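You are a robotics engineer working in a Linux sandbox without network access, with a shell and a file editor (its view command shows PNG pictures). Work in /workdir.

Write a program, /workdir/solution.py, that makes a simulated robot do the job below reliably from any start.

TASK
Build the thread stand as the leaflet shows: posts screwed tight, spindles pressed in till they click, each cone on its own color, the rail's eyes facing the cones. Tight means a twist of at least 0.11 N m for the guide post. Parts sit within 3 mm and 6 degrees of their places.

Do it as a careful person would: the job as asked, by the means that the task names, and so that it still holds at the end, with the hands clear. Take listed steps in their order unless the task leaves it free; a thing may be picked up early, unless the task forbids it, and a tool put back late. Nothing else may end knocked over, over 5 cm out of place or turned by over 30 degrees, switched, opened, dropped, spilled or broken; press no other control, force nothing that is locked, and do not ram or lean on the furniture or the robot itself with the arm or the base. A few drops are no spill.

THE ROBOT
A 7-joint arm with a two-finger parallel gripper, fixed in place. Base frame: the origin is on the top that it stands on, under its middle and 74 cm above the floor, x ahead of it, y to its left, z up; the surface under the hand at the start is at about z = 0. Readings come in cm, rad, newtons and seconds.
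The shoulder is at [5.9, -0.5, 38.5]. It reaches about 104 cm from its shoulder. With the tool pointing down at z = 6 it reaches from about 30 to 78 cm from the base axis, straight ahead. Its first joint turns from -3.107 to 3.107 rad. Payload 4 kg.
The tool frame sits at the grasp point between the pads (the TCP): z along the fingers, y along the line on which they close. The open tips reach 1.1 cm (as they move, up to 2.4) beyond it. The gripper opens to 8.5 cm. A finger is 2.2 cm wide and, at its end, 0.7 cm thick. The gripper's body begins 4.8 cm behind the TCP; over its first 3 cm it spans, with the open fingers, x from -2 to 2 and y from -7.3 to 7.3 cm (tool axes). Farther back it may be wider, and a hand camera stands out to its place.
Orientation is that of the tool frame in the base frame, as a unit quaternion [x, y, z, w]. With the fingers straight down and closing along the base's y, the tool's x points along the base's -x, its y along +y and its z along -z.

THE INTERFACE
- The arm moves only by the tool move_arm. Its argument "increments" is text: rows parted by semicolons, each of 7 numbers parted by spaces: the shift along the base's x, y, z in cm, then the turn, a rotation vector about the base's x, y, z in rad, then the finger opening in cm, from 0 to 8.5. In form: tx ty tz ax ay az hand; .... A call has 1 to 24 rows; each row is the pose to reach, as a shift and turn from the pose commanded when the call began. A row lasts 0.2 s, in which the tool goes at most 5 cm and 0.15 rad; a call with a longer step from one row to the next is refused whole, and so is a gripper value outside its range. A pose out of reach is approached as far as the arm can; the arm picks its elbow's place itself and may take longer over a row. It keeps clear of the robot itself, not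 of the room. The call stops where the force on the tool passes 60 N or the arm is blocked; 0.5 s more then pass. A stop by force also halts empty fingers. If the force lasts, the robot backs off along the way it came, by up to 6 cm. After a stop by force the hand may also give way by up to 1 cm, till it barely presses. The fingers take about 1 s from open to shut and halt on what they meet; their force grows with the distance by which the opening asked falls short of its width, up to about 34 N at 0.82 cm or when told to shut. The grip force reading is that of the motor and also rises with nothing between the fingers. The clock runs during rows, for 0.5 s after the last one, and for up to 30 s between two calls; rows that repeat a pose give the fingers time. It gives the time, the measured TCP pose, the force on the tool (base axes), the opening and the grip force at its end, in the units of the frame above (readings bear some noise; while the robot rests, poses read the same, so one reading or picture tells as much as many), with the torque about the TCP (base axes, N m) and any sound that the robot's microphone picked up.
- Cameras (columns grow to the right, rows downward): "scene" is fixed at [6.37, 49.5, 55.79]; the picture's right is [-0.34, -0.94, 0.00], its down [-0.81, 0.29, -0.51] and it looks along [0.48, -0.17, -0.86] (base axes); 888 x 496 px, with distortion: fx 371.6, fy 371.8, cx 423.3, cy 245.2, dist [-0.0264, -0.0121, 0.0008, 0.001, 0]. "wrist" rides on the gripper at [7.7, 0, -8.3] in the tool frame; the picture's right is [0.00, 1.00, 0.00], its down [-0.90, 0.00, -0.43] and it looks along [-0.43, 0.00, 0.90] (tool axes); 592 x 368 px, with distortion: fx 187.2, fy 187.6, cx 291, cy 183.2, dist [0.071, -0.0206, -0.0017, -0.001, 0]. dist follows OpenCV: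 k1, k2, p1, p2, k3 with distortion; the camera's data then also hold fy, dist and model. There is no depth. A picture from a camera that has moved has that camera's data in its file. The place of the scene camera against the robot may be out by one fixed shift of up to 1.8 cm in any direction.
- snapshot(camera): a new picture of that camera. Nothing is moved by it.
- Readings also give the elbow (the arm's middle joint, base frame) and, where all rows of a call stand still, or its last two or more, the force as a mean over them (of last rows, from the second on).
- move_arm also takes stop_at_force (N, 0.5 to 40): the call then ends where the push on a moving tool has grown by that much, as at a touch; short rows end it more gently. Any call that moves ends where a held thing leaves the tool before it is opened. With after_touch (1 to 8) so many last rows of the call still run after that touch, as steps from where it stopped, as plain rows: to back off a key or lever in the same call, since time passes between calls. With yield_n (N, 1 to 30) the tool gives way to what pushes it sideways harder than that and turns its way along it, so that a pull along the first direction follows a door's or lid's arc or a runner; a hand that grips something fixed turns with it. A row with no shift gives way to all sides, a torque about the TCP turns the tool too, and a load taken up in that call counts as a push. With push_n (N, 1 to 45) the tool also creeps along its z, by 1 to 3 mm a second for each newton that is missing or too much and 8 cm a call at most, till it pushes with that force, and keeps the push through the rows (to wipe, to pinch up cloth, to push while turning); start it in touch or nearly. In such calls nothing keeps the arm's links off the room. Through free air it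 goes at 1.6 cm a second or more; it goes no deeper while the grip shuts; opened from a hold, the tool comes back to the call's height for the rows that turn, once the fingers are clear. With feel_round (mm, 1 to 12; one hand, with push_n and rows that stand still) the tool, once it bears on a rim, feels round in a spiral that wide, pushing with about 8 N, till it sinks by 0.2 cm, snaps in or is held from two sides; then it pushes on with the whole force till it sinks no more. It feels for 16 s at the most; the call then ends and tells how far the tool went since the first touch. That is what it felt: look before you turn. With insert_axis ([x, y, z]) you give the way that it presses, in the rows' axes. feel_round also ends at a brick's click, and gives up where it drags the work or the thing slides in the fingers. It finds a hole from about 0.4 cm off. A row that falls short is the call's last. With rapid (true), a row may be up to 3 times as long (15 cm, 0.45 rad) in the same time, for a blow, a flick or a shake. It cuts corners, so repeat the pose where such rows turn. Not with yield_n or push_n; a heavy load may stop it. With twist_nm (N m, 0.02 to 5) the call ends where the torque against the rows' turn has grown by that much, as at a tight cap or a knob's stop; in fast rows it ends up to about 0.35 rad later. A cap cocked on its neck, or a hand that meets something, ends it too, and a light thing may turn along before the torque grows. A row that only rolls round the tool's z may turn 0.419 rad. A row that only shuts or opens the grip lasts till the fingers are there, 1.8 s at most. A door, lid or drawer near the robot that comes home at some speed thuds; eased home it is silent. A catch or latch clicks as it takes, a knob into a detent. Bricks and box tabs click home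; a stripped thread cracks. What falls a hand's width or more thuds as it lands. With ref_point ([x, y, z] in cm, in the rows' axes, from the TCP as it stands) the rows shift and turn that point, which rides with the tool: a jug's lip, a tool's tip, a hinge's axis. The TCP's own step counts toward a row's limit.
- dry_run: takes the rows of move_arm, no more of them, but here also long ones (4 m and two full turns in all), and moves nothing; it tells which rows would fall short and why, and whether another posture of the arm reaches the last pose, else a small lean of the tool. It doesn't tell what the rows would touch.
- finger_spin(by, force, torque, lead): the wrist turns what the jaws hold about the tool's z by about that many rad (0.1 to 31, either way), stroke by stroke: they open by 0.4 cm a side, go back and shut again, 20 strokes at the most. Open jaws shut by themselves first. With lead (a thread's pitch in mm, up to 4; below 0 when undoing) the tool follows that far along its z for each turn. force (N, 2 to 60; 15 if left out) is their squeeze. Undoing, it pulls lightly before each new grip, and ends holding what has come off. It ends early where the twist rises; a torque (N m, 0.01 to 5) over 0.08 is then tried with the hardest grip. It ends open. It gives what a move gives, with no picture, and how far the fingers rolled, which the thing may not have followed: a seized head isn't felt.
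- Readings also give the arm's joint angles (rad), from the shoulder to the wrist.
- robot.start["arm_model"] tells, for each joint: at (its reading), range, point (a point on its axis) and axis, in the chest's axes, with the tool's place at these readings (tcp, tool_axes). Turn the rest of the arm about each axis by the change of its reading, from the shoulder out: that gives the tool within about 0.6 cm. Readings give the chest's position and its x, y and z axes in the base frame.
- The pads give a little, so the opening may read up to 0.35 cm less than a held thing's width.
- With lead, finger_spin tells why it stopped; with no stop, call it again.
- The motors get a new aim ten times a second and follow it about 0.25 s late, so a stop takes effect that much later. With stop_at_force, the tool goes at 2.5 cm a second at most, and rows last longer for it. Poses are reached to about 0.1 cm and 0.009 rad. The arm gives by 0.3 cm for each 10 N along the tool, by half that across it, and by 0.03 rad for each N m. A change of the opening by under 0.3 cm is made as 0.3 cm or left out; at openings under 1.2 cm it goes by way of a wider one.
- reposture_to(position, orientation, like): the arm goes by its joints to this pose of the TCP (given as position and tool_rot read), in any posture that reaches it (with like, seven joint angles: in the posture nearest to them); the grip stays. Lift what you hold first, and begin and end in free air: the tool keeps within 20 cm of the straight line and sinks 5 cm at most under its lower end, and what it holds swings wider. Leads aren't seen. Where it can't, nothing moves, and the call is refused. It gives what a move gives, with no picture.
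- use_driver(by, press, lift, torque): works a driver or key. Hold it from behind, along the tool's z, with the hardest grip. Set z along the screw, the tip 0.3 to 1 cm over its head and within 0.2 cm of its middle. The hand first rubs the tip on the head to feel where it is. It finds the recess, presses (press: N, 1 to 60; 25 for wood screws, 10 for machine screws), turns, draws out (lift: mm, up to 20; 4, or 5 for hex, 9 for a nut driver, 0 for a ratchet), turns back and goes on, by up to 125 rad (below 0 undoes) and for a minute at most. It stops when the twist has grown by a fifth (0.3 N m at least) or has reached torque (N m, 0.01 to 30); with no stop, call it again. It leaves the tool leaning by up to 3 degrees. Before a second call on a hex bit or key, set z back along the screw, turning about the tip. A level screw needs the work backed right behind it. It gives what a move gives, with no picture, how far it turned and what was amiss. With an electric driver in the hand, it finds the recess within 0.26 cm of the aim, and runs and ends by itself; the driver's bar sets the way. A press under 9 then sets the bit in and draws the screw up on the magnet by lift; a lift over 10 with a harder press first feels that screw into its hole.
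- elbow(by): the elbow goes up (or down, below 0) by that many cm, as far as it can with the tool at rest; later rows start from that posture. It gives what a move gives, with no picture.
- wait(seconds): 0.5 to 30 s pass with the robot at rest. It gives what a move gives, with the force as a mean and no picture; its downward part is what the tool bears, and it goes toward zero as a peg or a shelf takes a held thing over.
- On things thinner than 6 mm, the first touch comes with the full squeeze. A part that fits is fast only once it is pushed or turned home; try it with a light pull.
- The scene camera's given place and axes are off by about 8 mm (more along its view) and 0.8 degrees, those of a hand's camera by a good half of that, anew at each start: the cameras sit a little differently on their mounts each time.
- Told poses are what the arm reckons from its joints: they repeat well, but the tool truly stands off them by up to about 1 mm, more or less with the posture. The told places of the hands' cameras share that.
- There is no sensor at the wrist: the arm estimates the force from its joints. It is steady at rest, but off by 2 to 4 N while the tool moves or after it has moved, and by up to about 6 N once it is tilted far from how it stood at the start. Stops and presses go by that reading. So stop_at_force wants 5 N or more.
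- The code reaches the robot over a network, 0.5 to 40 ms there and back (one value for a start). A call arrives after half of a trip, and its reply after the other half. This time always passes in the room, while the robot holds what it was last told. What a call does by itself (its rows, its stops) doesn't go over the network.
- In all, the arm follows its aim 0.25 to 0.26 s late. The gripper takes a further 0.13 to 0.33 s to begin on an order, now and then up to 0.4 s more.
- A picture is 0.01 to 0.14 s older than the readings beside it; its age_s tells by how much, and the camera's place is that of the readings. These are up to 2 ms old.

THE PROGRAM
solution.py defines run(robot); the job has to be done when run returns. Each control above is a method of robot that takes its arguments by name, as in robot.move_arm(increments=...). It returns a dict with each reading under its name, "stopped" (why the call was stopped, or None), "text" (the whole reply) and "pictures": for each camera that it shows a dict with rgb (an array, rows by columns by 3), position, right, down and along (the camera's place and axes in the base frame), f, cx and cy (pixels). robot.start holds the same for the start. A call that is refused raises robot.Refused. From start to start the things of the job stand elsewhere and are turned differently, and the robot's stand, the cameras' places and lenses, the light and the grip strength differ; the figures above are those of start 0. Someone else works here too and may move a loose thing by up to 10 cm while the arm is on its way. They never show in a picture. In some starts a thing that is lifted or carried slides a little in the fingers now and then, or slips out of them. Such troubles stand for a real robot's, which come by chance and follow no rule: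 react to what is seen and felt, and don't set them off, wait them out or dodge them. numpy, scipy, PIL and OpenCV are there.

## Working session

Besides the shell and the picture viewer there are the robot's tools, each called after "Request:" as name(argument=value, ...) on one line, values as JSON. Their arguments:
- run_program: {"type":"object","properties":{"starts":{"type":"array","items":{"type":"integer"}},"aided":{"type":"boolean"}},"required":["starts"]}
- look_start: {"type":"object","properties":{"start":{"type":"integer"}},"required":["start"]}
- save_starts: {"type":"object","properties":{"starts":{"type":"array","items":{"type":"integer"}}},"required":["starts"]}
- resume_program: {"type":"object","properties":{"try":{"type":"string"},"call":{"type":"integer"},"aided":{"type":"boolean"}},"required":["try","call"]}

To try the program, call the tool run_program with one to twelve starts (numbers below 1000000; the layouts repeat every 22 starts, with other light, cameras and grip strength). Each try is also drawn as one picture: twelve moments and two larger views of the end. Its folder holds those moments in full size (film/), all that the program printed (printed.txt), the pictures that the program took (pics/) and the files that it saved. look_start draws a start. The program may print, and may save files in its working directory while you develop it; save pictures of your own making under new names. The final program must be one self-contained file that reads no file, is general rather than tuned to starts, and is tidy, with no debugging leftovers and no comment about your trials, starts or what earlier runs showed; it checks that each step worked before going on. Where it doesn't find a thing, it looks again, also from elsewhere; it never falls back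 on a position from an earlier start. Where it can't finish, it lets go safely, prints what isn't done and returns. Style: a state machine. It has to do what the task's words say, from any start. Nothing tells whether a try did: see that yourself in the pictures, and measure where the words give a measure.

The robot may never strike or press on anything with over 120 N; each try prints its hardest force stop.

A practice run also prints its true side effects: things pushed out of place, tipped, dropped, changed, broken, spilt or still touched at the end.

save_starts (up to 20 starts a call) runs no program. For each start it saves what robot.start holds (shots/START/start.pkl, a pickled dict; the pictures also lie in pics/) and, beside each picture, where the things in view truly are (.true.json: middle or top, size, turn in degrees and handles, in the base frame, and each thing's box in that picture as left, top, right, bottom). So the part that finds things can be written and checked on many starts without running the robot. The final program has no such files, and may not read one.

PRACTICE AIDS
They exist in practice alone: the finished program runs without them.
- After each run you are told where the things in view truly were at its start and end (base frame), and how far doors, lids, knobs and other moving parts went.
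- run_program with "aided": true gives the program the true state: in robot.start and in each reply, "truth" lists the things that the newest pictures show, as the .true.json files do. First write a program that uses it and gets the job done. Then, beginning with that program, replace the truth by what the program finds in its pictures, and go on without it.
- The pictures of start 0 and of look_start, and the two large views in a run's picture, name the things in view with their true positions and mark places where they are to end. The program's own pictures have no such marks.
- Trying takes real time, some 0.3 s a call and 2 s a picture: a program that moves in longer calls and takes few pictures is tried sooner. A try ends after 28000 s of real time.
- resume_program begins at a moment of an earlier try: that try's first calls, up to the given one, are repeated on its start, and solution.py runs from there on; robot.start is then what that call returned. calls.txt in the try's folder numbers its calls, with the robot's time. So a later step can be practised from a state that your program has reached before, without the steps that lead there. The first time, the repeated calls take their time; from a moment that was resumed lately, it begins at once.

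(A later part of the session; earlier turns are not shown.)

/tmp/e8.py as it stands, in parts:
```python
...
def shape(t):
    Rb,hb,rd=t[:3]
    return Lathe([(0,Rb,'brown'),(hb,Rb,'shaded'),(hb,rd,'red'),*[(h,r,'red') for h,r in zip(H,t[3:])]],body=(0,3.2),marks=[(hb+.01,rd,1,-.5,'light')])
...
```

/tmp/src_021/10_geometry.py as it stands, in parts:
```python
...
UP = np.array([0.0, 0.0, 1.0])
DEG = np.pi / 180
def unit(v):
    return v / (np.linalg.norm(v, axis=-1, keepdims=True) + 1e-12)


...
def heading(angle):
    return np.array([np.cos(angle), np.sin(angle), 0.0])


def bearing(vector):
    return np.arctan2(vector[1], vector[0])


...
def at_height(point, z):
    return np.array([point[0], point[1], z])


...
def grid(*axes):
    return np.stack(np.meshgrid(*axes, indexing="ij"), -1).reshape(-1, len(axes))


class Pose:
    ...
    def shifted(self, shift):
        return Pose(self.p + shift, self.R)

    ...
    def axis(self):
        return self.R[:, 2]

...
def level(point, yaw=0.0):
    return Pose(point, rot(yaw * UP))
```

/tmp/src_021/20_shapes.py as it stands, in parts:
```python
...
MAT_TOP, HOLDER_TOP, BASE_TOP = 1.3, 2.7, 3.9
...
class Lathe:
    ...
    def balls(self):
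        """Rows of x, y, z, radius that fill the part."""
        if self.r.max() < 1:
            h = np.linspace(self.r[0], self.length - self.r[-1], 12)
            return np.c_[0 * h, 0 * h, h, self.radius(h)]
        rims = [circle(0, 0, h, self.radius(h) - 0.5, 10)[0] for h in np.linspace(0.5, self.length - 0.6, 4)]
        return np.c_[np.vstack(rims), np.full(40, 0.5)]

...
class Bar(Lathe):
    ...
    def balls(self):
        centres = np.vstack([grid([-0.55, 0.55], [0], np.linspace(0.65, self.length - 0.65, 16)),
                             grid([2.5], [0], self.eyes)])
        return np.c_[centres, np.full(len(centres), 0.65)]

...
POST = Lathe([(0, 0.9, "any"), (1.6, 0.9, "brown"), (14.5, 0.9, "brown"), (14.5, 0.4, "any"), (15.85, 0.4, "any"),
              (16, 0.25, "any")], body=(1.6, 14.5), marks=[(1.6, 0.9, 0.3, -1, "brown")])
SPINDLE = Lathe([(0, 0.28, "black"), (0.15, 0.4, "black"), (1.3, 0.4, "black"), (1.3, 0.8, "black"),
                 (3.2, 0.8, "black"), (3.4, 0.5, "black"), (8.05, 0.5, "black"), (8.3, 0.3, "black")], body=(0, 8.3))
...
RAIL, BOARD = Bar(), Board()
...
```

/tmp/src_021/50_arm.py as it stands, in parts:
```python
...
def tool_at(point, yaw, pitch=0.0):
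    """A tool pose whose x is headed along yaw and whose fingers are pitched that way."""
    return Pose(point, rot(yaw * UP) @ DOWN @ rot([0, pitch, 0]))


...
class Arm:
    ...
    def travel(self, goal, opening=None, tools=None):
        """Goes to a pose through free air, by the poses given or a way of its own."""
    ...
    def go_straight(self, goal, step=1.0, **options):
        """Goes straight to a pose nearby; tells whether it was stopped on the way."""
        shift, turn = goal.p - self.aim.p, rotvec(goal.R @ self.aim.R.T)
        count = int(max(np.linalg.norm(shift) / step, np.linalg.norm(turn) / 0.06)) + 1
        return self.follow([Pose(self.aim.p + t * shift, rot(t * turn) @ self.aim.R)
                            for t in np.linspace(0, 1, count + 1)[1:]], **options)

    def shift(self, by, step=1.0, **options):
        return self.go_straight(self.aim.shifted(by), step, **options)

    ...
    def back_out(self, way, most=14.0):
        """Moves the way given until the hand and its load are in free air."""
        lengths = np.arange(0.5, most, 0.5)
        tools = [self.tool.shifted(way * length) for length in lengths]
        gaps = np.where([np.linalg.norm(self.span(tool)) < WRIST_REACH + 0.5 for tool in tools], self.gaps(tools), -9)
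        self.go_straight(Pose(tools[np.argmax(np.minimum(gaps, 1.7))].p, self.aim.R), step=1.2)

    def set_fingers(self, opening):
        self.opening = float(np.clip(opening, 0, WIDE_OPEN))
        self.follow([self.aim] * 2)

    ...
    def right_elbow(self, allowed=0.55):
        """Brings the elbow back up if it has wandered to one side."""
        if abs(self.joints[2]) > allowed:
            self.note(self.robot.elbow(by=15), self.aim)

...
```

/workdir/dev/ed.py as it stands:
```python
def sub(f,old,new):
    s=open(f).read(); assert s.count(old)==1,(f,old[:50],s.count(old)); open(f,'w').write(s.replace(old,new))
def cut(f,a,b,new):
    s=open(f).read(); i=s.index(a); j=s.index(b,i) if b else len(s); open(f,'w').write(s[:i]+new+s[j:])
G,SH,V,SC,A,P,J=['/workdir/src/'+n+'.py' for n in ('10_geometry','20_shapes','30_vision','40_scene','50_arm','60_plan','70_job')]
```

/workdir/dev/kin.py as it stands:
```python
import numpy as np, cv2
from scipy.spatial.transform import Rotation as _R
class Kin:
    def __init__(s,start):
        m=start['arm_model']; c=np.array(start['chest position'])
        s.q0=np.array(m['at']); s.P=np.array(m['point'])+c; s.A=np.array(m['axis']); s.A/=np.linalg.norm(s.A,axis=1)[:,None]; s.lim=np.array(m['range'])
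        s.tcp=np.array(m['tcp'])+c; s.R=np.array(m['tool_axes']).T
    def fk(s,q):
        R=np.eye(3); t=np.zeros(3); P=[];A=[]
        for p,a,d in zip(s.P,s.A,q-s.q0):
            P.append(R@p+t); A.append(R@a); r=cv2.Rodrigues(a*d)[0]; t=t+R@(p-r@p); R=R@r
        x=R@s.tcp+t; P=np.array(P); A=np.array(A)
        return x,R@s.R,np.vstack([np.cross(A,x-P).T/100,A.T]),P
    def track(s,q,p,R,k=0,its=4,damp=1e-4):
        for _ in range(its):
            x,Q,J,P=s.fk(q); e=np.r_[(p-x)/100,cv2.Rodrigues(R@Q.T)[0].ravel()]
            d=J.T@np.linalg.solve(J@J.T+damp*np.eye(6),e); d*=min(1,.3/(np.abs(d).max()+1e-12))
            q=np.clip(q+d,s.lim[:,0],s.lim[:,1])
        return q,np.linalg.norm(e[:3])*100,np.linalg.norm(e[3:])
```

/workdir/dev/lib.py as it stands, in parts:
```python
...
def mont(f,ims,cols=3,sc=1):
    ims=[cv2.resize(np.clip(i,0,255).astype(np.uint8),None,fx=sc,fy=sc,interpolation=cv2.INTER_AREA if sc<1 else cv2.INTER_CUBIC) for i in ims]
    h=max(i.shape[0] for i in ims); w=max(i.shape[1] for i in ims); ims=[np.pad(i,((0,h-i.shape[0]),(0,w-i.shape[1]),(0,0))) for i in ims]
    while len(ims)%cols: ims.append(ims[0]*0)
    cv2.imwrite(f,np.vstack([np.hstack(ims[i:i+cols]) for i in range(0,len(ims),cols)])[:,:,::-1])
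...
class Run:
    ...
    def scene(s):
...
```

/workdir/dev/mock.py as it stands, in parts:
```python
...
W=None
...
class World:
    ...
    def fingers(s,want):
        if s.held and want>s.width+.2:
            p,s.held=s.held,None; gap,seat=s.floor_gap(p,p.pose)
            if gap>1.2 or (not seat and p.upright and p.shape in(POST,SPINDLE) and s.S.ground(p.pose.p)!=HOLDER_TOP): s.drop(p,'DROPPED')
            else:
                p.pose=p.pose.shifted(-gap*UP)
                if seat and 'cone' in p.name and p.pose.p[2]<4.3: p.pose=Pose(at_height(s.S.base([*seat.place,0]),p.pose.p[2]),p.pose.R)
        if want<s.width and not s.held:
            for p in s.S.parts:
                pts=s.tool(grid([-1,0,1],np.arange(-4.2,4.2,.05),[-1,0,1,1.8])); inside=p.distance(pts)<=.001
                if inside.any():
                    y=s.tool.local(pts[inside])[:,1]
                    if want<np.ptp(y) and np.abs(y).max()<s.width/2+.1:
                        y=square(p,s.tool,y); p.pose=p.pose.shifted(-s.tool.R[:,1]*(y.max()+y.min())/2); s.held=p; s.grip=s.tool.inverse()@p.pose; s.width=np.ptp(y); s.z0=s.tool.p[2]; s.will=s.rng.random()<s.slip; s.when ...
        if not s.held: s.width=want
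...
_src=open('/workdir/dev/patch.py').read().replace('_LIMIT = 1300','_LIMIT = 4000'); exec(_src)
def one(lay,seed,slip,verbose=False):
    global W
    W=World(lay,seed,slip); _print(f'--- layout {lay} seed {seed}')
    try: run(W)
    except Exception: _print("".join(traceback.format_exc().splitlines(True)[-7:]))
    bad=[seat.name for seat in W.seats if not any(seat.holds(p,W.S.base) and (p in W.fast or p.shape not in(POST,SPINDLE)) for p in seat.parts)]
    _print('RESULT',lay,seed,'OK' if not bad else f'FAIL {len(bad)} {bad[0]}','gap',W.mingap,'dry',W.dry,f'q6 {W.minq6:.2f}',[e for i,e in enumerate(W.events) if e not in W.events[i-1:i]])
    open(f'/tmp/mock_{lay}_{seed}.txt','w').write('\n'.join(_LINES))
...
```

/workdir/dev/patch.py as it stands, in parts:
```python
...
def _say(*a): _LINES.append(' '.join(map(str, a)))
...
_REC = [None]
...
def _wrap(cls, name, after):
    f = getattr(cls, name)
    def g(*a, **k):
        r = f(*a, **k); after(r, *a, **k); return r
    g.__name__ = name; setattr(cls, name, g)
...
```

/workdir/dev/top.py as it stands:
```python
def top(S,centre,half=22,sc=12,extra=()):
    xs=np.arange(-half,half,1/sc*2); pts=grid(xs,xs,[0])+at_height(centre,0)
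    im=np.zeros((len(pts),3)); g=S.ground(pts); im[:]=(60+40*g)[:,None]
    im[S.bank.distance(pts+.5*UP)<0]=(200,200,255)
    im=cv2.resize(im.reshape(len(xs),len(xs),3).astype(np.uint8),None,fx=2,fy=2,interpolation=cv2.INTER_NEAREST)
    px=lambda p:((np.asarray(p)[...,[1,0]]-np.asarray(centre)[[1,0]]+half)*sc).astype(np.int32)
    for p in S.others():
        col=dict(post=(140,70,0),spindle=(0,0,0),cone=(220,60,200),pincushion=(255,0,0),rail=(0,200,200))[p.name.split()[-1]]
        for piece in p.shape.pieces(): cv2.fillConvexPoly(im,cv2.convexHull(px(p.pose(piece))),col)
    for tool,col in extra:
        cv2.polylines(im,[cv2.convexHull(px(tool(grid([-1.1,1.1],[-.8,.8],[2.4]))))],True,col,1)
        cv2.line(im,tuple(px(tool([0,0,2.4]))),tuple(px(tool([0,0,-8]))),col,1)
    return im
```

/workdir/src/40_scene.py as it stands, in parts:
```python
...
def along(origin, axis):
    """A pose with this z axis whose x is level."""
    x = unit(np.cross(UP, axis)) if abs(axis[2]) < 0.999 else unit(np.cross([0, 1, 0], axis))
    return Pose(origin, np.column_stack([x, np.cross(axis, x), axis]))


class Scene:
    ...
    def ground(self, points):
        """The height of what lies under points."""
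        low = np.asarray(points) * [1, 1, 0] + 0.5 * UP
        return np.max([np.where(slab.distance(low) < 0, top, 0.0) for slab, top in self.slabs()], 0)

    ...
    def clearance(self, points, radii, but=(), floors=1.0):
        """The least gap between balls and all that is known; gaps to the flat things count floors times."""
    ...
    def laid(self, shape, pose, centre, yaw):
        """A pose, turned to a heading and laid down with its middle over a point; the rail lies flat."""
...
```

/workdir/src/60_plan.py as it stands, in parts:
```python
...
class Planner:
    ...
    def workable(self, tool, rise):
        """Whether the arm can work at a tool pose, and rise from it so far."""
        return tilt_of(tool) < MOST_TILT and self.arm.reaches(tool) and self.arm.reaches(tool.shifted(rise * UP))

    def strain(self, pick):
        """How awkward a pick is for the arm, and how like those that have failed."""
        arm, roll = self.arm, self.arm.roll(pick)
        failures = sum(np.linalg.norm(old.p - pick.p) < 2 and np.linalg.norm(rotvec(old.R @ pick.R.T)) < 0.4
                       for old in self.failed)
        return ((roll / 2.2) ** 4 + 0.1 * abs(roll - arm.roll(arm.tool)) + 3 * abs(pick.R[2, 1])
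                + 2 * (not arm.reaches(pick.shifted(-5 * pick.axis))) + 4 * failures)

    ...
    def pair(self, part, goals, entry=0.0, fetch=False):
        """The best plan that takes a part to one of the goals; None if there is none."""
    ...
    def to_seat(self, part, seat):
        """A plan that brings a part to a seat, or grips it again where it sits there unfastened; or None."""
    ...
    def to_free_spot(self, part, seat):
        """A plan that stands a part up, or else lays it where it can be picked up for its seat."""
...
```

```bash
cd /workdir && cat > dev/trial.py <<'E'

# ---- dev: lays parts against walls and frees them again
_LIMIT = 560
_Job = Job
class Job(_Job):
    phase, k, used, shoves = 'new', None, (), 0
    def walls(s, part):
        S = s.scene; out = []
        for x, y, a in ((3.3, -4, -90), (3.3, 9, 90), (-13.2, 2.5, 180), (19.8, 2.5, 0), (-3, -4, -90), (10, -4, -90), (-3, 9, 90), (10, 9, 90)):
            if part.shape is SPINDLE or x == 3.3 or part.shape is POST and abs(a) == 90: out.append((S.base([x, y, 0]), heading(S.base.yaw + a * DEG), 'base'))
        for h in S.holders:
            mid = (h.offsets[0] - h.offsets[3]) / 2
            if part.shape is SPINDLE or part.shape is POST and mid > 5:
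                for side in (-1, 1): out.append((h.pose([mid, side * 1.9, 0]), side * h.pose.R[:, 1], 'holder'))
        if part is not S.rail and S.rail.pose: out.append((S.rail.pose([-1.2, 0, 11.6]), -S.rail.pose.R[:, 0] * [1, 1, 0], 'rail'))
        return out
    def sidepush(s, part, mid, n, dist):
        arm = s.arm; ch = []
        r = 3.4 if part.shape is RAIL else 0.9
        for turn, pitch in grid(np.arange(0, 360, 90) * DEG, [0, .25, -.25]):
            first = tool_at(at_height(mid + n * (r + 1.9), MAT_TOP + .25 + abs(pitch)), bearing(n) + turn, pitch) @ Pose(-2.4 * UP)
            last = first.shifted(-n * (dist + 1.9 - (1.1 if abs(np.sin(turn)) < .5 else .75) - .05))
            if s.planner.workable(first, 4) and s.planner.workable(last, 4) and arm.clearance([first, last, first.shifted(3 * UP)], 0, but=[part], floors=10).min() > .4:
                ch.append((s.planner.strain(first) + 3 * abs(pitch) + (abs(np.sin(turn)) < .5), len(ch), first, last))
        return min(ch)[2:] if ch else None
    def choose(s):
        S, arm = s.scene, s.arm
        if s.k is None: s.k = int(abs(s.robot.start['position'][0] * 100 + s.robot.start['position'][1] * 300)); s.rng = np.random.default_rng(s.k)
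        if s.phase == 'laid':
            c, n, kind = s.wall; part = s.part; s.phase = 'test'; s.shoves = 0
            near = ((part.pose(part.shape.balls()[:, :3]) - c) @ n - part.shape.balls()[:, 3])
            far = ((part.pose(part.shape.balls()[:, :3]) - part.middle) @ n + part.shape.balls()[:, 3]).max()
            r = 3.4 if part.shape is RAIL else 0.9
            st = s.sidepush(part, part.middle, n, near.min() + r - (1.2 if part.shape is RAIL and far < 2.6 else far)) if abs(part.pose.axis @ n) < .4 and near.min() < 7 else None
            _say('   SIDEPUSH', part.name, kind, near.min(), bool(st)); _print(f'[{part.name} to {kind} {bool(st)}]', end=' ')
            if st:
                arm.set_fingers(0); arm.travel(st[0].shifted(4 * UP)); arm.go_straight(st[0], step=.5, stop_at_force=10); arm.go_straight(st[1], step=.25, stop_at_force=8)
                part.pose = part.pose.shifted(-n * near.min()); arm.shift(.5 * n); arm.back_out(UP)
                return s.inspect
        if s.phase == 'test':
            s.seat = next(seat for seat in s.seats if s.part in seat.parts)
            if s.part is not s.inspected: return s.inspect
            if s.shoves < 4 and not (s.planner.to_seat(s.part, s.seat) or s.planner.to_free_spot(s.part, s.seat)):
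                s.shoves += 1; s.inspected = None; s.plan = None; return s.shove
            _say('   FREED', s.shoves); _print(f'shoves {s.shoves};', end=' '); s.phase = 'new'
            s.used += (s.part,)
        for _ in range(4):
            s.k += 1; parts = [p for p in (S.spindles, S.posts, S.spindles, [S.rail])[s.k % 4] if p.pose]
            s.part = part = min(parts, key=lambda p: (p not in s.used, s.rng.random())); s.seat = next(seat for seat in s.seats if part in seat.parts)
            walls = s.walls(part)
            for i in s.rng.permutation(len(walls)):
                c, n, kind = s.wall = walls[i]; spot = at_height(c + n * (4.8 if part.shape is RAIL else 3.8), MAT_TOP); goals = []
                for yaw in bearing(n) + np.array([-1, 1]) * np.pi / 2:
                    g = S.laid(part.shape, part.pose, spot, yaw); b = part.shape.balls()
                    if S.clearance(g(b[:, :3]) + .3 * UP, b[:, 3], [part], 10) > .8 and (S.ground(g(b[:, :3])) == MAT_TOP).all():
                        goals += [(0, g @ level([0, 0, 0], a)) for a in (np.arange(0, 360, 30) * DEG if part.upright else [0])]
                s.plan = goals and s.sidepush(part, spot, n, 2.9) and S.ground(spot + 4 * n) == MAT_TOP and s.planner.pair(part, goals, fetch=not part.upright)
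                if s.plan:
                    s.phase = 'laid'; s.arm.right_elbow(); return s.approach
        return s.finish
    def recover(s):
        if s.phase == 'laid': s.phase = 'test'; s.shoves = 0
        return _Job.recover(s)
_p0 = _patch
def _patch():
    global Job
    T, Job = Job, _Job; _p0(); Job = T
E
sed -i 's|^_src=open(./workdir/dev/patch.py.).read().replace(._LIMIT = 1300.,._LIMIT = 4000.); exec(_src)|&\nif os.environ.get("TRIAL"): exec(open("/workdir/dev/trial.py").read())|' dev/mock.py; grep -n TRIAL dev/mock.py; grep -E "RESULT|BUG|Error" /tmp/m1.txt | cut -c1-330;  OMP_NUM_THREADS=1 TRIAL=1 timeout 500 python3 -u dev/mock.py 0,1,2,8 0 0 | cut -c1-600
```

```text
193:if os.environ.get("TRIAL"): exec(open("/workdir/dev/trial.py").read())
--- layout 0 seed 0
[rail to base True] BUG ote(self.robot.move_arm(increments=self.rows(tools[i:i + 24]), **options), tools[i:i + 24][-1])
              ~~~~~~~~~~~~~~~~~~~^^^^^^^^^^^^^^^^^^^^^^^^^^^^^^^^^^^^^^^^^^^^^^^^^^
  File "<string>", line 20, in call
  File "/workdir/dev/mock.py", line 167, in move_arm
    if s.events[-1]!=f'shove {o.name}': s.events.append(f'shove {o.name}')
       ~~~~~~~~^^^^
IndexError: list index out of range

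[77] choose: list index out of range
shoves 0; [rail to base True] BUG ote(self.robot.move_arm(increments=self.rows(tools[i:i + 24]), **options), tools[i:i + 24][-1])
              ~~~~~~~~~~~~~~~~~~~^^^^^^^^^^^^^^^^^^^^^^^^^^^^^^^^^^^^^^^^^^^^^^^^^^
  File "<string>", line 20, in call
  File "/workdir/dev/mock.py", line 167, in move_arm
    if s.events[-1]!=f'shove {o.name}': s.events.append(f'shove {o.name}')
       ~~~~~~~~^^^^
IndexError: list index out of range

[112] choose: list index out of range
shoves 0; [rail to base True] BUG ote(self.robot.move_arm(increments=self.rows(tools[i:i + 24]), **options), tools[i:i + 24][-1])
              ~~~~~~~~~~~~~~~~~~~^^^^^^^^^^^^^^^^^^^^^^^^^^^^^^^^^^^^^^^^^^^^^^^^^^
  File "<string>", line 20, in call
  File "/workdir/dev/mock.py", line 167, in move_arm
    if s.events[-1]!=f'shove {o.name}': s.events.append(f'shove {o.name}')
       ~~~~~~~~^^^^
IndexError: list index out of range

[147] choose: list index out of range
shoves 0; [rail to base True] BUG ote(self.robot.move_arm(increments=self.rows(tools[i:i + 24]), **options), tools[i:i + 24][-1])
              ~~~~~~~~~~~~~~~~~~~^^^^^^^^^^^^^^^^^^^^^^^^^^^^^^^^^^^^^^^^^^^^^^^^^^
  File "<string>", line 20, in call
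  File "/workdir/dev/mock.py", line 167, in move_arm
    if s.events[-1]!=f'shove {o.name}': s.events.append(f'shove {o.name}')
       ~~~~~~~~^^^^
IndexError: list index out of range

[188] choose: list index out of range
shoves 0; [rail to base True] BUG ote(self.robot.move_arm(increments=self.rows(tools[i:i + 24]), **options), tools[i:i + 24][-1])
              ~~~~~~~~~~~~~~~~~~~^^^^^^^^^^^^^^^^^^^^^^^^^^^^^^^^^^^^^^^^^^^^^^^^^^
  File "<string>", line 20, in call
  File "/workdir/dev/mock.py", line 167, in move_arm
    if s.events[-1]!=f'shove {o.name}': s.events.append(f'shove {o.name}')
       ~~~~~~~~^^^^
IndexError: list index out of range

[228] choose: list index out of range
shoves 0; [rail to base True] BUG ote(self.robot.move_arm(increments=self.rows(tools[i:i + 24]), **options), tools[i:i + 24][-1])
              ~~~~~~~~~~~~~~~~~~~^^^^^^^^^^^^^^^^^^^^^^^^^^^^^^^^^^^^^^^^^^^^^^^^^^
  File "<string>", line 20, in call
  File "/workdir/dev/mock.py", line 167, in move_arm
    if s.events[-1]!=f'shove {o.name}': s.events.append(f'shove {o.name}')
       ~~~~~~~~^^^^
IndexError: list index out of range

[263] choose: list index out of range
shoves 0; [rail to base True] BUG ote(self.robot.move_arm(increments=self.rows(tools[i:i + 24]), **options), tools[i:i + 24][-1])
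              ~~~~~~~~~~~~~~~~~~~^^^^^^^^^^^^^^^^^^^^^^^^^^^^^^^^^^^^^^^^^^^^^^^^^^
  File "<string>", line 20, in call
  File "/workdir/dev/mock.py", line 167, in move_arm
    if s.events[-1]!=f'shove {o.name}': s.events.append(f'shove {o.name}')
       ~~~~~~~~^^^^
IndexError: list index out of range

[298] choose: list index out of range
shoves 0; [rail to base True] BUG ote(self.robot.move_arm(increments=self.rows(tools[i:i + 24]), **options), tools[i:i + 24][-1])
              ~~~~~~~~~~~~~~~~~~~^^^^^^^^^^^^^^^^^^^^^^^^^^^^^^^^^^^^^^^^^^^^^^^^^^
  File "<string>", line 20, in call
  File "/workdir/dev/mock.py", line 167, in move_arm
    if s.events[-1]!=f'shove {o.name}': s.events.append(f'shove {o.name}')
       ~~~~~~~~^^^^
IndexError: list index out of range

[333] choose: list index out of range
shoves 0; [345] grip: the fingers closed on 0.0 cm, not on the rail
shoves 0; [359] grip: the fingers closed on 0.0 cm, not on the rail
shoves 0; [368] grip: the fingers closed on 0.0 cm, not on the rail
shoves 0; [383] grip: the fingers closed on 0.0 cm, not on the rail
shoves 0; [rail to base True] BUG ote(self.robot.move_arm(increments=self.rows(tools[i:i + 24]), **options), tools[i:i + 24][-1])
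              ~~~~~~~~~~~~~~~~~~~^^^^^^^^^^^^^^^^^^^^^^^^^^^^^^^^^^^^^^^^^^^^^^^^^^
  File "<string>", line 20, in call
  File "/workdir/dev/mock.py", line 167, in move_arm
    if s.events[-1]!=f'shove {o.name}': s.events.append(f'shove {o.name}')
       ~~~~~~~~^^^^
IndexError: list index out of range

[416] choose: list index out of range
shoves 0; [rail to base True] BUG ote(self.robot.move_arm(increments=self.rows(tools[i:i + 24]), **options), tools[i:i + 24][-1])
              ~~~~~~~~~~~~~~~~~~~^^^^^^^^^^^^^^^^^^^^^^^^^^^^^^^^^^^^^^^^^^^^^^^^^^
  File "<string>", line 20, in call
  File "/workdir/dev/mock.py", line 167, in move_arm
    if s.events[-1]!=f'shove {o.name}': s.events.append(f'shove {o.name}')
       ~~~~~~~~^^^^
IndexError: list index out of range

[457] choose: list index out of range
shoves 0; [rail to base True] BUG ote(self.robot.move_arm(increments=self.rows(tools[i:i + 24]), **options), tools[i:i + 24][-1])
              ~~~~~~~~~~~~~~~~~~~^^^^^^^^^^^^^^^^^^^^^^^^^^^^^^^^^^^^^^^^^^^^^^^^^^
  File "<string>", line 20, in call
  File "/workdir/dev/mock.py", line 167, in move_arm
    if s.events[-1]!=f'shove {o.name}': s.events.append(f'shove {o.name}')
       ~~~~~~~~^^^^
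IndexError: list index out of range

[500] choose: list index out of range
shoves 0; [rail to base True] BUG ote(self.robot.move_arm(increments=self.rows(tools[i:i + 24]), **options), tools[i:i + 24][-1])
              ~~~~~~~~~~~~~~~~~~~^^^^^^^^^^^^^^^^^^^^^^^^^^^^^^^^^^^^^^^^^^^^^^^^^^
  File "<string>", line 20, in call
  File "/workdir/dev/mock.py", line 167, in move_arm
    if s.events[-1]!=f'shove {o.name}': s.events.append(f'shove {o.name}')
       ~~~~~~~~^^^^
IndexError: list index out of range

[541] choose: list index out of range
shoves 0; OUT OF TIME
real 87s cpu 86s calls 490 robot 560 {'snapshot': 0, 'dry_run': 0, 'move_arm': 3, 'elbow': 0}
RESULT 0 0 FAIL 10 a guide post screwed onto its stud gap (-1.14, 'rail', 325) dry 88 q6 0.38 []
--- layout 1 seed 0
[rail to base True] BUG ote(self.robot.move_arm(increments=self.rows(tools[i:i + 24]), **options), tools[i:i + 24][-1])
              ~~~~~~~~~~~~~~~~~~~^^^^^^^^^^^^^^^^^^^^^^^^^^^^^^^^^^^^^^^^^^^^^^^^^^
  File "<string>", line 20, in call
  File "/workdir/dev/mock.py", line 167, in move_arm
    if s.events[-1]!=f'shove {o.name}': s.events.append(f'shove {o.name}')
       ~~~~~~~~^^^^
IndexError: list index out of range

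[74] choose: list index out of range
shoves 0; [rail to base True] BUG ote(self.robot.move_arm(increments=self.rows(tools[i:i + 24]), **options), tools[i:i + 24][-1])
              ~~~~~~~~~~~~~~~~~~~^^^^^^^^^^^^^^^^^^^^^^^^^^^^^^^^^^^^^^^^^^^^^^^^^^
  File "<string>", line 20, in call
  File "/workdir/dev/mock.py", line 167, in move_arm
    if s.events[-1]!=f'shove {o.name}': s.events.append(f'shove {o.name}')
       ~~~~~~~~^^^^
IndexError: list index out of range

[108] choose: list index out of range
shoves 0; [rail to base True] BUG ote(self.robot.move_arm(increments=self.rows(tools[i:i + 24]), **options), tools[i:i + 24][-1])
              ~~~~~~~~~~~~~~~~~~~^^^^^^^^^^^^^^^^^^^^^^^^^^^^^^^^^^^^^^^^^^^^^^^^^^
  File "<string>", line 20, in call
  File "/workdir/dev/mock.py", line 167, in move_arm
    if s.events[-1]!=f'shove {o.name}': s.events.append(f'shove {o.name}')
       ~~~~~~~~^^^^
IndexError: list index out of range

[140] choose: list index out of range
shoves 0; [rail to base True] BUG ote(self.robot.move_arm(increments=self.rows(tools[i:i + 24]), **options), tools[i:i + 24][-1])
              ~~~~~~~~~~~~~~~~~~~^^^^^^^^^^^^^^^^^^^^^^^^^^^^^^^^^^^^^^^^^^^^^^^^^^
  File "<string>", line 20, in call
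  File "/workdir/dev/mock.py", line 167, in move_arm
    if s.events[-1]!=f'shove {o.name}': s.events.append(f'shove {o.name}')
       ~~~~~~~~^^^^
IndexError: list index out of range

[180] choose: list index out of range
shoves 0; [rail to base True] BUG ote(self.robot.move_arm(increments=self.rows(tools[i:i + 24]), **options), tools[i:i + 24][-1])
              ~~~~~~~~~~~~~~~~~~~^^^^^^^^^^^^^^^^^^^^^^^^^^^^^^^^^^^^^^^^^^^^^^^^^^
  File "<string>", line 20, in call
  File "/workdir/dev/mock.py", line 167, in move_arm
    if s.events[-1]!=f'shove {o.name}': s.events.append(f'shove {o.name}')
       ~~~~~~~~^^^^
IndexError: list index out of range

[219] choose: list index out of range
shoves 0; [rail to base True] BUG ote(self.robot.move_arm(increments=self.rows(tools[i:i + 24]), **options), tools[i:i + 24][-1])
              ~~~~~~~~~~~~~~~~~~~^^^^^^^^^^^^^^^^^^^^^^^^^^^^^^^^^^^^^^^^^^^^^^^^^^
  File "<string>", line 20, in call
  File "/workdir/dev/mock.py", line 167, in move_arm
    if s.events[-1]!=f'shove {o.name}': s.events.append(f'shove {o.name}')
       ~~~~~~~~^^^^
IndexError: list index out of range

[252] choose: list index out of range
shoves 0; [rail to base True] BUG ote(self.robot.move_arm(increments=self.rows(tools[i:i + 24]), **options), tools[i:i + 24][-1])
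              ~~~~~~~~~~~~~~~~~~~^^^^^^^^^^^^^^^^^^^^^^^^^^^^^^^^^^^^^^^^^^^^^^^^^^
  File "<string>", line 20, in call
  File "/workdir/dev/mock.py", line 167, in move_arm
    if s.events[-1]!=f'shove {o.name}': s.events.append(f'shove {o.name}')
       ~~~~~~~~^^^^
IndexError: list index out of range

[292] choose: list index out of range
shoves 0; [302] grip: the fingers closed on 0.0 cm, not on the rail
shoves 0; [rail to base True] BUG ote(self.robot.move_arm(increments=self.rows(tools[i:i + 24]), **options), tools[i:i + 24][-1])
              ~~~~~~~~~~~~~~~~~~~^^^^^^^^^^^^^^^^^^^^^^^^^^^^^^^^^^^^^^^^^^^^^^^^^^
  File "<string>", line 20, in call
  File "/workdir/dev/mock.py", line 167, in move_arm
    if s.events[-1]!=f'shove {o.name}': s.events.append(f'shove {o.name}')
       ~~~~~~~~^^^^
IndexError: list index out of range

[340] choose: list index out of range
shoves 0; [349] grip: the fingers closed on 0.0 cm, not on the rail
shoves 0; [364] grip: the fingers closed on 0.0 cm, not on the rail
shoves 0; [377] grip: the fingers closed on 0.0 cm, not on the rail
shoves 0; [rail to base True] BUG ote(self.robot.move_arm(increments=self.rows(tools[i:i + 24]), **options), tools[i:i + 24][-1])
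              ~~~~~~~~~~~~~~~~~~~^^^^^^^^^^^^^^^^^^^^^^^^^^^^^^^^^^^^^^^^^^^^^^^^^^
  File "<string>", line 20, in call
  File "/workdir/dev/mock.py", line 167, in move_arm
    if s.events[-1]!=f'shove {o.name}': s.events.append(f'shove {o.name}')
       ~~~~~~~~^^^^
IndexError: list index out of range

[409] choose: list index out of range
shoves 0; [rail to base True] BUG ote(self.robot.move_arm(increments=self.rows(tools[i:i + 24]), **options), tools[i:i + 24][-1])
              ~~~~~~~~~~~~~~~~~~~^^^^^^^^^^^^^^^^^^^^^^^^^^^^^^^^^^^^^^^^^^^^^^^^^^
  File "<string>", line 20, in call
  File "/workdir/dev/mock.py", line 167, in move_arm
    if s.events[-1]!=f'shove {o.name}': s.events.append(f'shove {o.name}')
       ~~~~~~~~^^^^
IndexError: list index out of range

[441] choose: list index out of range
shoves 0; [rail to base True] BUG ote(self.robot.move_arm(increments=self.rows(tools[i:i + 24]), **options), tools[i:i + 24][-1])
              ~~~~~~~~~~~~~~~~~~~^^^^^^^^^^^^^^^^^^^^^^^^^^^^^^^^^^^^^^^^^^^^^^^^^^
  File "<string>", line 20, in call
  File "/workdir/dev/mock.py", line 167, in move_arm
    if s.events[-1]!=f'shove {o.name}': s.events.append(f'shove {o.name}')
       ~~~~~~~~^^^^
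IndexError: list index out of range

[474] choose: list index out of range
shoves 0; [rail to base True] BUG ote(self.robot.move_arm(increments=self.rows(tools[i:i + 24]), **options), tools[i:i + 24][-1])
              ~~~~~~~~~~~~~~~~~~~^^^^^^^^^^^^^^^^^^^^^^^^^^^^^^^^^^^^^^^^^^^^^^^^^^
  File "<string>", line 20, in call
  File "/workdir/dev/mock.py", line 167, in move_arm
    if s.events[-1]!=f'shove {o.name}': s.events.append(f'shove {o.name}')
       ~~~~~~~~^^^^
IndexError: list index out of range

[514] choose: list index out of range
shoves 0; [rail to base True] BUG ote(self.robot.move_arm(increments=self.rows(tools[i:i + 24]), **options), tools[i:i + 24][-1])
              ~~~~~~~~~~~~~~~~~~~^^^^^^^^^^^^^^^^^^^^^^^^^^^^^^^^^^^^^^^^^^^^^^^^^^
  File "<string>", line 20, in call
  File "/workdir/dev/mock.py", line 167, in move_arm
    if s.events[-1]!=f'shove {o.name}': s.events.append(f'shove {o.name}')
       ~~~~~~~~^^^^
IndexError: list index out of range

[547] choose: list index out of range
shoves 0; OUT OF TIME
real 154s cpu 239s calls 521 robot 562 {'snapshot': 0, 'dry_run': 0, 'move_arm': 3, 'elbow': 0}
RESULT 1 0 FAIL 10 a guide post screwed onto its stud gap (-1.15, 'rail', 317) dry 94 q6 0.40 []
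--- layout 2 seed 0
[43] another part is not where it was
[rail to base True] shoves 0; [73] another part is not where it was
[rail to base True] shoves 0; [99] another part is not where it was
[rail to base True] shoves 0; [rail to base True] BUG ote(self.robot.move_arm(increments=self.rows(tools[i:i + 24]), **options), tools[i:i + 24][-1])
              ~~~~~~~~~~~~~~~~~~~^^^^^^^^^^^^^^^^^^^^^^^^^^^^^^^^^^^^^^^^^^^^^^^^^^
  File "<string>", line 20, in call
  File "/workdir/dev/mock.py", line 167, in move_arm
    if s.events[-1]!=f'shove {o.name}': s.events.append(f'shove {o.name}')
       ~~~~~~~~^^^^
IndexError: list index out of range

[150] choose: list index out of range
shoves 0; [rail to base True] BUG ote(self.robot.move_arm(increments=self.rows(tools[i:i + 24]), **options), tools[i:i + 24][-1])
              ~~~~~~~~~~~~~~~~~~~^^^^^^^^^^^^^^^^^^^^^^^^^^^^^^^^^^^^^^^^^^^^^^^^^^
  File "<string>", line 20, in call
  File "/workdir/dev/mock.py", line 167, in move_arm
    if s.events[-1]!=f'shove {o.name}': s.events.append(f'shove {o.name}')
       ~~~~~~~~^^^^
IndexError: list index out of range

[188] choose: list index out of range
shoves 0; [rail to base True] BUG ote(self.robot.move_arm(increments=self.rows(tools[i:i + 24]), **options), tools[i:i + 24][-1])
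              ~~~~~~~~~~~~~~~~~~~^^^^^^^^^^^^^^^^^^^^^^^^^^^^^^^^^^^^^^^^^^^^^^^^^^
  File "<string>", line 20, in call
  File "/workdir/dev/mock.py", line 167, in move_arm
    if s.events[-1]!=f'shove {o.name}': s.events.append(f'shove {o.name}')
       ~~~~~~~~^^^^
IndexError: list index out of range

[218] choose: list index out of range
shoves 0; [rail to base True] BUG ote(self.robot.move_arm(increments=self.rows(tools[i:i + 24]), **options), tools[i:i + 24][-1])
              ~~~~~~~~~~~~~~~~~~~^^^^^^^^^^^^^^^^^^^^^^^^^^^^^^^^^^^^^^^^^^^^^^^^^^
  File "<string>", line 20, in call
  File "/workdir/dev/mock.py", line 167, in move_arm
    if s.events[-1]!=f'shove {o.name}': s.events.append(f'shove {o.name}')
       ~~~~~~~~^^^^
IndexError: list index out of range

[258] choose: list index out of range
shoves 0; [rail to base True] BUG ote(self.robot.move_arm(increments=self.rows(tools[i:i + 24]), **options), tools[i:i + 24][-1])
              ~~~~~~~~~~~~~~~~~~~^^^^^^^^^^^^^^^^^^^^^^^^^^^^^^^^^^^^^^^^^^^^^^^^^^
  File "<string>", line 20, in call
  File "/workdir/dev/mock.py", line 167, in move_arm
    if s.events[-1]!=f'shove {o.name}': s.events.append(f'shove {o.name}')
       ~~~~~~~~^^^^
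IndexError: list index out of range

[298] choose: list index out of range
shoves 0; [rail to base True] BUG ote(self.robot.move_arm(increments=self.rows(tools[i:i + 24]), **options), tools[i:i + 24][-1])
              ~~~~~~~~~~~~~~~~~~~^^^^^^^^^^^^^^^^^^^^^^^^^^^^^^^^^^^^^^^^^^^^^^^^^^
  File "<string>", line 20, in call
  File "/workdir/dev/mock.py", line 167, in move_arm
    if s.events[-1]!=f'shove {o.name}': s.events.append(f'shove {o.name}')
       ~~~~~~~~^^^^
IndexError: list index out of range

[324] choose: list index out of range
shoves 0; [rail to base True] BUG ote(self.robot.move_arm(increments=self.rows(tools[i:i + 24]), **options), tools[i:i + 24][-1])
              ~~~~~~~~~~~~~~~~~~~^^^^^^^^^^^^^^^^^^^^^^^^^^^^^^^^^^^^^^^^^^^^^^^^^^
  File "<string>", line 20, in call
  File "/workdir/dev/mock.py", line 167, in move_arm
    if s.events[-1]!=f'shove {o.name}': s.events.append(f'shove {o.name}')
       ~~~~~~~~^^^^
IndexError: list index out of range

[360] choose: list index out of range
shoves 0; [rail to base True] BUG ote(self.robot.move_arm(increments=self.rows(tools[i:i + 24]), **options), tools[i:i + 24][-1])
              ~~~~~~~~~~~~~~~~~~~^^^^^^^^^^^^^^^^^^^^^^^^^^^^^^^^^^^^^^^^^^^^^^^^^^
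  File "<string>", line 20, in call
  File "/workdir/dev/mock.py", line 167, in move_arm
    if s.events[-1]!=f'shove {o.name}': s.events.append(f'shove {o.name}')
       ~~~~~~~~^^^^
IndexError: list index out of range

[392] choose: list index out of range
shoves 0; [405] grip: the fingers closed on 0.0 cm, not on the rail
shoves 0; [413] grip: the fingers closed on 0.0 cm, not on the rail
shoves 0; [422] grip: the fingers closed on 0.0 cm, not on the rail
shoves 0; [437] grip: the fingers closed on 0.0 cm, not on the rail
shoves 0; [455] grip: the fingers closed on 0.0 cm, not on the rail
shoves 0; [rail to base True] BUG ote(self.robot.move_arm(increments=self.rows(tools[i:i + 24]), **options), tools[i:i + 24][-1])
              ~~~~~~~~~~~~~~~~~~~^^^^^^^^^^^^^^^^^^^^^^^^^^^^^^^^^^^^^^^^^^^^^^^^^^
  File "<string>", line 20, in call
  File "/workdir/dev/mock.py", line 167, in move_arm
    if s.events[-1]!=f'shove {o.name}': s.events.append(f'shove {o.name}')
       ~~~~~~~~^^^^
IndexError: list index out of range

[487] choose: list index out of range
shoves 0; [500] grip: the fingers closed on 0.0 cm, not on the rail
shoves 0; [rail to base True] BUG ote(self.robot.move_arm(increments=self.rows(tools[i:i + 24]), **options), tools[i:i + 24][-1])
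              ~~~~~~~~~~~~~~~~~~~^^^^^^^^^^^^^^^^^^^^^^^^^^^^^^^^^^^^^^^^^^^^^^^^^^
  File "<string>", line 20, in call
  File "/workdir/dev/mock.py", line 167, in move_arm
    if s.events[-1]!=f'shove {o.name}': s.events.append(f'shove {o.name}')
       ~~~~~~~~^^^^
IndexError: list index out of range

[530] choose: list index out of range
shoves 0; [rail to base True] OUT OF TIME
real 166s cpu 404s calls 531 robot 561 {'snapshot': 0, 'dry_run': 0, 'move_arm': 3, 'elbow': 0}
RESULT 2 0 FAIL 10 a guide post screwed onto its stud gap (-1.17, 'rail', 402) dry 99 q6 0.37 []
--- layout 8 seed 0
[rail to base True] BUG ote(self.robot.move_arm(increments=self.rows(tools[i:i + 24]), **options), tools[i:i + 24][-1])
              ~~~~~~~~~~~~~~~~~~~^^^^^^^^^^^^^^^^^^^^^^^^^^^^^^^^^^^^^^^^^^^^^^^^^^
  File "<string>", line 20, in call
  File "/workdir/dev/mock.py", line 167, in move_arm
    if s.events[-1]!=f'shove {o.name}': s.events.append(f'shove {o.name}')
       ~~~~~~~~^^^^
IndexError: list index out of range

[72] choose: list index out of range
shoves 0; [rail to base True] BUG ote(self.robot.move_arm(increments=self.rows(tools[i:i + 24]), **options), tools[i:i + 24][-1])
              ~~~~~~~~~~~~~~~~~~~^^^^^^^^^^^^^^^^^^^^^^^^^^^^^^^^^^^^^^^^^^^^^^^^^^
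  File "<string>", line 20, in call
  File "/workdir/dev/mock.py", line 167, in move_arm
    if s.events[-1]!=f'shove {o.name}': s.events.append(f'shove {o.name}')
       ~~~~~~~~^^^^
IndexError: list index out of range

[103] choose: list index out of range
shoves 0; [rail to base True] BUG ote(self.robot.move_arm(increments=self.rows(tools[i:i + 24]), **options), tools[i:i + 24][-1])
              ~~~~~~~~~~~~~~~~~~~^^^^^^^^^^^^^^^^^^^^^^^^^^^^^^^^^^^^^^^^^^^^^^^^^^
  File "<string>", line 20, in call
  File "/workdir/dev/mock.py", line 167, in move_arm
    if s.events[-1]!=f'shove {o.name}': s.events.append(f'shove {o.name}')
       ~~~~~~~~^^^^
IndexError: list index out of range

[136] choose: list index out of range
shoves 0; [rail to base True] BUG ote(self.robot.move_arm(increments=self.rows(tools[i:i + 24]), **options), tools[i:i + 24][-1])
              ~~~~~~~~~~~~~~~~~~~^^^^^^^^^^^^^^^^^^^^^^^^^^^^^^^^^^^^^^^^^^^^^^^^^^
  File "<string>", line 20, in call
  File "/workdir/dev/mock.py", line 167, in move_arm
    if s.events[-1]!=f'shove {o.name}': s.events.append(f'shove {o.name}')
       ~~~~~~~~^^^^
IndexError: list index out of range

[169] choose: list index out of range
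shoves 0; [rail to base True] BUG ote(self.robot.move_arm(increments=self.rows(tools[i:i + 24]), **options), tools[i:i + 24][-1])
              ~~~~~~~~~~~~~~~~~~~^^^^^^^^^^^^^^^^^^^^^^^^^^^^^^^^^^^^^^^^^^^^^^^^^^
  File "<string>", line 20, in call
  File "/workdir/dev/mock.py", line 167, in move_arm
    if s.events[-1]!=f'shove {o.name}': s.events.append(f'shove {o.name}')
       ~~~~~~~~^^^^
IndexError: list index out of range

[208] choose: list index out of range
shoves 0; [rail to base True] BUG ote(self.robot.move_arm(increments=self.rows(tools[i:i + 24]), **options), tools[i:i + 24][-1])
              ~~~~~~~~~~~~~~~~~~~^^^^^^^^^^^^^^^^^^^^^^^^^^^^^^^^^^^^^^^^^^^^^^^^^^
  File "<string>", line 20, in call
  File "/workdir/dev/mock.py", line 167, in move_arm
    if s.events[-1]!=f'shove {o.name}': s.events.append(f'shove {o.name}')
       ~~~~~~~~^^^^
IndexError: list index out of range

[247] choose: list index out of range
shoves 0; [256] grip: the fingers closed on 0.0 cm, not on the rail
shoves 0; [265] grip: the fingers closed on 0.0 cm, not on the rail
shoves 0; [rail to base True] BUG ote(self.robot.move_arm(increments=self.rows(tools[i:i + 24]), **options), tools[i:i + 24][-1])
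              ~~~~~~~~~~~~~~~~~~~^^^^^^^^^^^^^^^^^^^^^^^^^^^^^^^^^^^^^^^^^^^^^^^^^^
  File "<string>", line 20, in call
  File "/workdir/dev/mock.py", line 167, in move_arm
    if s.events[-1]!=f'shove {o.name}': s.events.append(f'shove {o.name}')
       ~~~~~~~~^^^^
IndexError: list index out of range

[302] choose: list index out of range
shoves 0; [rail to base True] BUG ote(self.robot.move_arm(increments=self.rows(tools[i:i + 24]), **options), tools[i:i + 24][-1])
              ~~~~~~~~~~~~~~~~~~~^^^^^^^^^^^^^^^^^^^^^^^^^^^^^^^^^^^^^^^^^^^^^^^^^^
  File "<string>", line 20, in call
  File "/workdir/dev/mock.py", line 167, in move_arm
    if s.events[-1]!=f'shove {o.name}': s.events.append(f'shove {o.name}')
       ~~~~~~~~^^^^
IndexError: list index out of range

[341] choose: list index out of range
shoves 0; [rail to base True] BUG ote(self.robot.move_arm(increments=self.rows(tools[i:i + 24]), **options), tools[i:i + 24][-1])
              ~~~~~~~~~~~~~~~~~~~^^^^^^^^^^^^^^^^^^^^^^^^^^^^^^^^^^^^^^^^^^^^^^^^^^
  File "<string>", line 20, in call
  File "/workdir/dev/mock.py", line 167, in move_arm
    if s.events[-1]!=f'shove {o.name}': s.events.append(f'shove {o.name}')
       ~~~~~~~~^^^^
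IndexError: list index out of range

[372] choose: list index out of range
shoves 0; [388] grip: the fingers closed on 0.0 cm, not on the rail
shoves 0; 
```

```bash
cd /workdir && python3 - <<'E'
exec(open('/workdir/dev/ed.py').read())
M='/workdir/dev/mock.py'; T='/workdir/dev/trial.py'
sub(M,"if s.events[-1]!=f'shove {o.name}'","if s.events[-1:]!=[f'shove {o.name}']")
sub(M,"            if gap>1.2 or (not seat","            if os.environ.get('TRIAL') and .5<p.pose.axis[2]<.95: y=bearing(p.pose.axis); p.pose=s.S.laid(p.shape,p.pose,p.pose.p+heading(y)*p.shape.length/2,y)\n            elif gap>1.2 or (not seat")
sub(T,"goals += [(0, g @ level([0, 0, 0], a))","g = along(at_height(g.p, MAT_TOP + .5), unit(heading(yaw) * .7 + UP)) if part.upright else g\n                        goals += [(0, g @ level([0, 0, 0], a))")
E
grep -E "RESULT|BUG|Error" /tmp/m1.txt | cut -c1-250 | grep -v -E "OK gap" ; grep -c RESULT /tmp/m1.txt;  grep -c shove /tmp/m1.txt; OMP_NUM_THREADS=1 TRIAL=1 timeout 400 python3 -u dev/mock.py 0,1,2 0 0 | cut -c1-500 | head -30
```

```text
24
0
--- layout 0 seed 0
[spindle to holder True] shoves 2; [guide post to base True] shoves 1; [spindle to holder True] [300] shove: the arm was stopped on its way
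[333] shove: the arm was stopped on its way
shoves 4; [spindle to rail True] [413] shove: there is no way to grip the spindle
[418] shove: there is no way to grip the spindle
[424] shove: there is no way to grip the spindle
shoves 4; [guide post to base True] shoves 1; [rail to base True] shoves 0; OUT OF TIME
real 63s cpu 63s calls 473 robot 562 {'snapshot': 0, 'dry_run': 1, 'move_arm': 4, 'elbow': 0}
RESULT 0 0 FAIL 10 a guide post screwed onto its stud gap (-0.47, 'spindle', 239) dry 105 q6 0.28 ['shove spindle', 'shove guide post', 'shove spindle', 'DROPPED guide post lying z2.2', 'shove spindle', 'shove guide post', 'shove rail']
--- layout 1 seed 0
[rail to base True] shoves 1; [spindle to base True] [164] shove: there is no way to grip the spindle
[175] shove: there is no way to grip the spindle
[186] shove: there is no way to grip the spindle
[194] shove: there is no way to grip the spindle
shoves 4; [guide post to base True] shoves 1; [294] grip: the fingers closed on 0.0 cm, not on the rail
shoves 0; [guide post to base True] shoves 1; [rail to base True] shoves 2; [guide post to base True] shoves 1; [545] grip: the fingers closed on 0.0 cm, not on the rail
shoves 0; OUT OF TIME
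real 64s cpu 127s calls 494 robot 561 {'snapshot': 0, 'dry_run': 1, 'move_arm': 4, 'elbow': 0}
RESULT 1 0 FAIL 10 a guide post screwed onto its stud gap (-1.12, 'rail', 474) dry 109 q6 0.20 ['shove rail', 'shove spindle', 'shove guide post', 'shove rail', 'shove guide post']
--- layout 2 seed 0
[spindle to holder True] [97] shove: there is no way to grip the spindle
[106] shove: there is no way to grip the spindle
[114] shove: there is no way to grip the spindle
[123] shove: there is no way to grip the spindle
shoves 4; [guide post to base True] shoves 1; [rail to base True] shoves 1; [guide post to base True] shoves 1; [rail to base True] shoves 1; [guide post to base True] shoves 1; [rail to base True] OUT OF TIME
real 57s cpu 184s calls 467 robot 561 {'snapshot': 0, 'dry_run': 1, 'move_arm': 4, 'elbow': 0}
RESULT 2 0 FAIL 10 a guide post screwed onto its stud gap (0.06, 'ground', 322) dry 102 q6 0.31 ['shove spindle', 'shove guide post', 'shove rail', 'shove guide post', 'shove rail', 'shove guide post', 'shove rail']
```

```bash
cd /workdir && cat >> dev/mock.py <<'E'
E
python3 - <<'E'
exec(open('/workdir/dev/ed.py').read())
M='/workdir/dev/mock.py'
sub(M,"def one(lay,seed,slip,verbose=False):","""exec(open('/workdir/dev/top.py').read()); IMS=[]
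def _dump(r,s,p):
    im=top(s.scene,p.middle,16,9,[(r[0],(0,255,0)),(r[1],(255,255,0))] if r else []); cv2.putText(im,f'{W.lay} t{_REC[0].t:.0f}',(4,16),0,.5,(255,255,0)); IMS.append(im)
    pickle.dump(dict(lay=W.lay,parts=[(q.pose.p,q.pose.R) for q in s.scene.parts],part=s.scene.parts.index(p),tool=(s.arm.tool.p,s.arm.tool.R),q=s.arm.joints),open(f'/tmp/stroke_{W.lay}_{_REC[0].t:.0f}.pkl','wb'))
    mont('/workdir/v/strokes.png',IMS[-24:],6)
_wrap(Planner,'stroke',_dump)
def one(lay,seed,slip,verbose=False):""")
sub(M,"W=World(lay,seed,slip);","W=World(lay,seed,slip); W.lay=lay;")
E
OMP_NUM_THREADS=1 TRIAL=1 timeout 400 python3 -u dev/mock.py 0,1 0 0 | cut -c1-200 | head -3; grep -n -B12 "stopped on its way" /tmp/mock_0_0.txt | head -40
```

```text
--- layout 0 seed 0
[spindle to holder True] shoves 2; [guide post to base True] shoves 1; [spindle to holder True] [300] shove: the arm was stopped on its way
[333] shove: the arm was stopped on its way
119-   measure #218 spindle q=0.80 at [64.37 20.98  1.95] err [ 0.02 -0.06 -0.09] tilt 93.5/94 yaw 46.8/None
120-== shove #218 t=273 spindle q=[-0.8  0.7  1.1  1.6  0.7]
121-   stroke [60.33 15.8   3.95] by [3.42 3.64 0.  ] tilt 0 roll 121
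122-   #222 move_a {'stop_a': 10} [np.float64(60.32), np.float64(15.77), np.float64(3.99)] F [0, 0, 0] w 0.0   
123-   #223 move_a {'stop_a': 10} [np.float64(63.75), np.float64(19.43), np.float64(3.95)] F [0, 0, 0] w 0.0   
124-== inspect #225 t=284 spindle q=[-1.1  1.2  1.1  1.3  1.5]
125-   base False [31.08 41.95  3.74] -36.50 []
126-   measure #232 spindle q=0.80 at [66.71 23.57  2.01] err [ 0.03  0.05 -0.02] tilt 93.5/94 yaw 46.8/None
127-   measure #236 spindle q=0.80 at [66.67 23.5   2.04] err [-0.01 -0.02  0.  ] tilt 93.5/94 yaw 46.8/None
128-== shove #236 t=296 spindle q=[-0.8  0.8  0.6  1.3 -1.4]
129-   stroke [62.23 17.9   4.19] by [3.42 3.64 0.  ] tilt 14 roll -128
130-   #239 move_a {} [np.float64(63.6), np.float64(20.24), np.float64(13.83)] F [0, 0, 0] w 1.65 the force on the tool changed  
131:!! shove: the arm was stopped on its way
--
139-   search guide post True at [63.92 21.85  9.24] err [-0.04 -0.12 -0.06] tilt 1.5/1
140-== shove #251 t=311 spindle q=[-0.4  1.2  1.1  1.2 -2.2]
141-   stroke [70.64 28.7   3.95] by [-1.14 -4.87  0.  ] tilt 0 roll -37
142-   #255 move_a {'stop_a': 10} [np.float64(70.65), np.float64(28.68), np.float64(3.94)] F [0, 0, 0] w 0.0   
143-   #256 move_a {'stop_a': 10} [np.float64(69.47), np.float64(23.85), np.float64(3.96)] F [0, 0, 0] w 0.0   
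144-== inspect #258 t=322 spindle q=[-0.8  0.8  0.8  1.3 -0.9]
145-   base False [31.12 41.96  3.74] -36.50 []
146-   measure #265 spindle q=0.80 at [65.75 20.02  1.97] err [-0.11  0.01 -0.06] tilt 93.5/94 yaw 46.8/None
147-   measure #268 spindle q=0.80 at [65.83 20.08  2.06] err [-0.03  0.07  0.03] tilt 93.5/94 yaw 46.8/None
148-== shove #268 t=330 spindle q=[-0.8  0.9  0.6  1.3 -1.4]
149-   stroke [61.04 15.24  4.22] by [4.79 1.44 0.  ] tilt 14 roll -67
150-   #271 move_a {} [np.float64(61.05), np.float64(15.29), np.float64(13.75)] F [0, 0, 0] w 1.75 the force on the tool changed  
151:!! shove: the arm was stopped on its way
```

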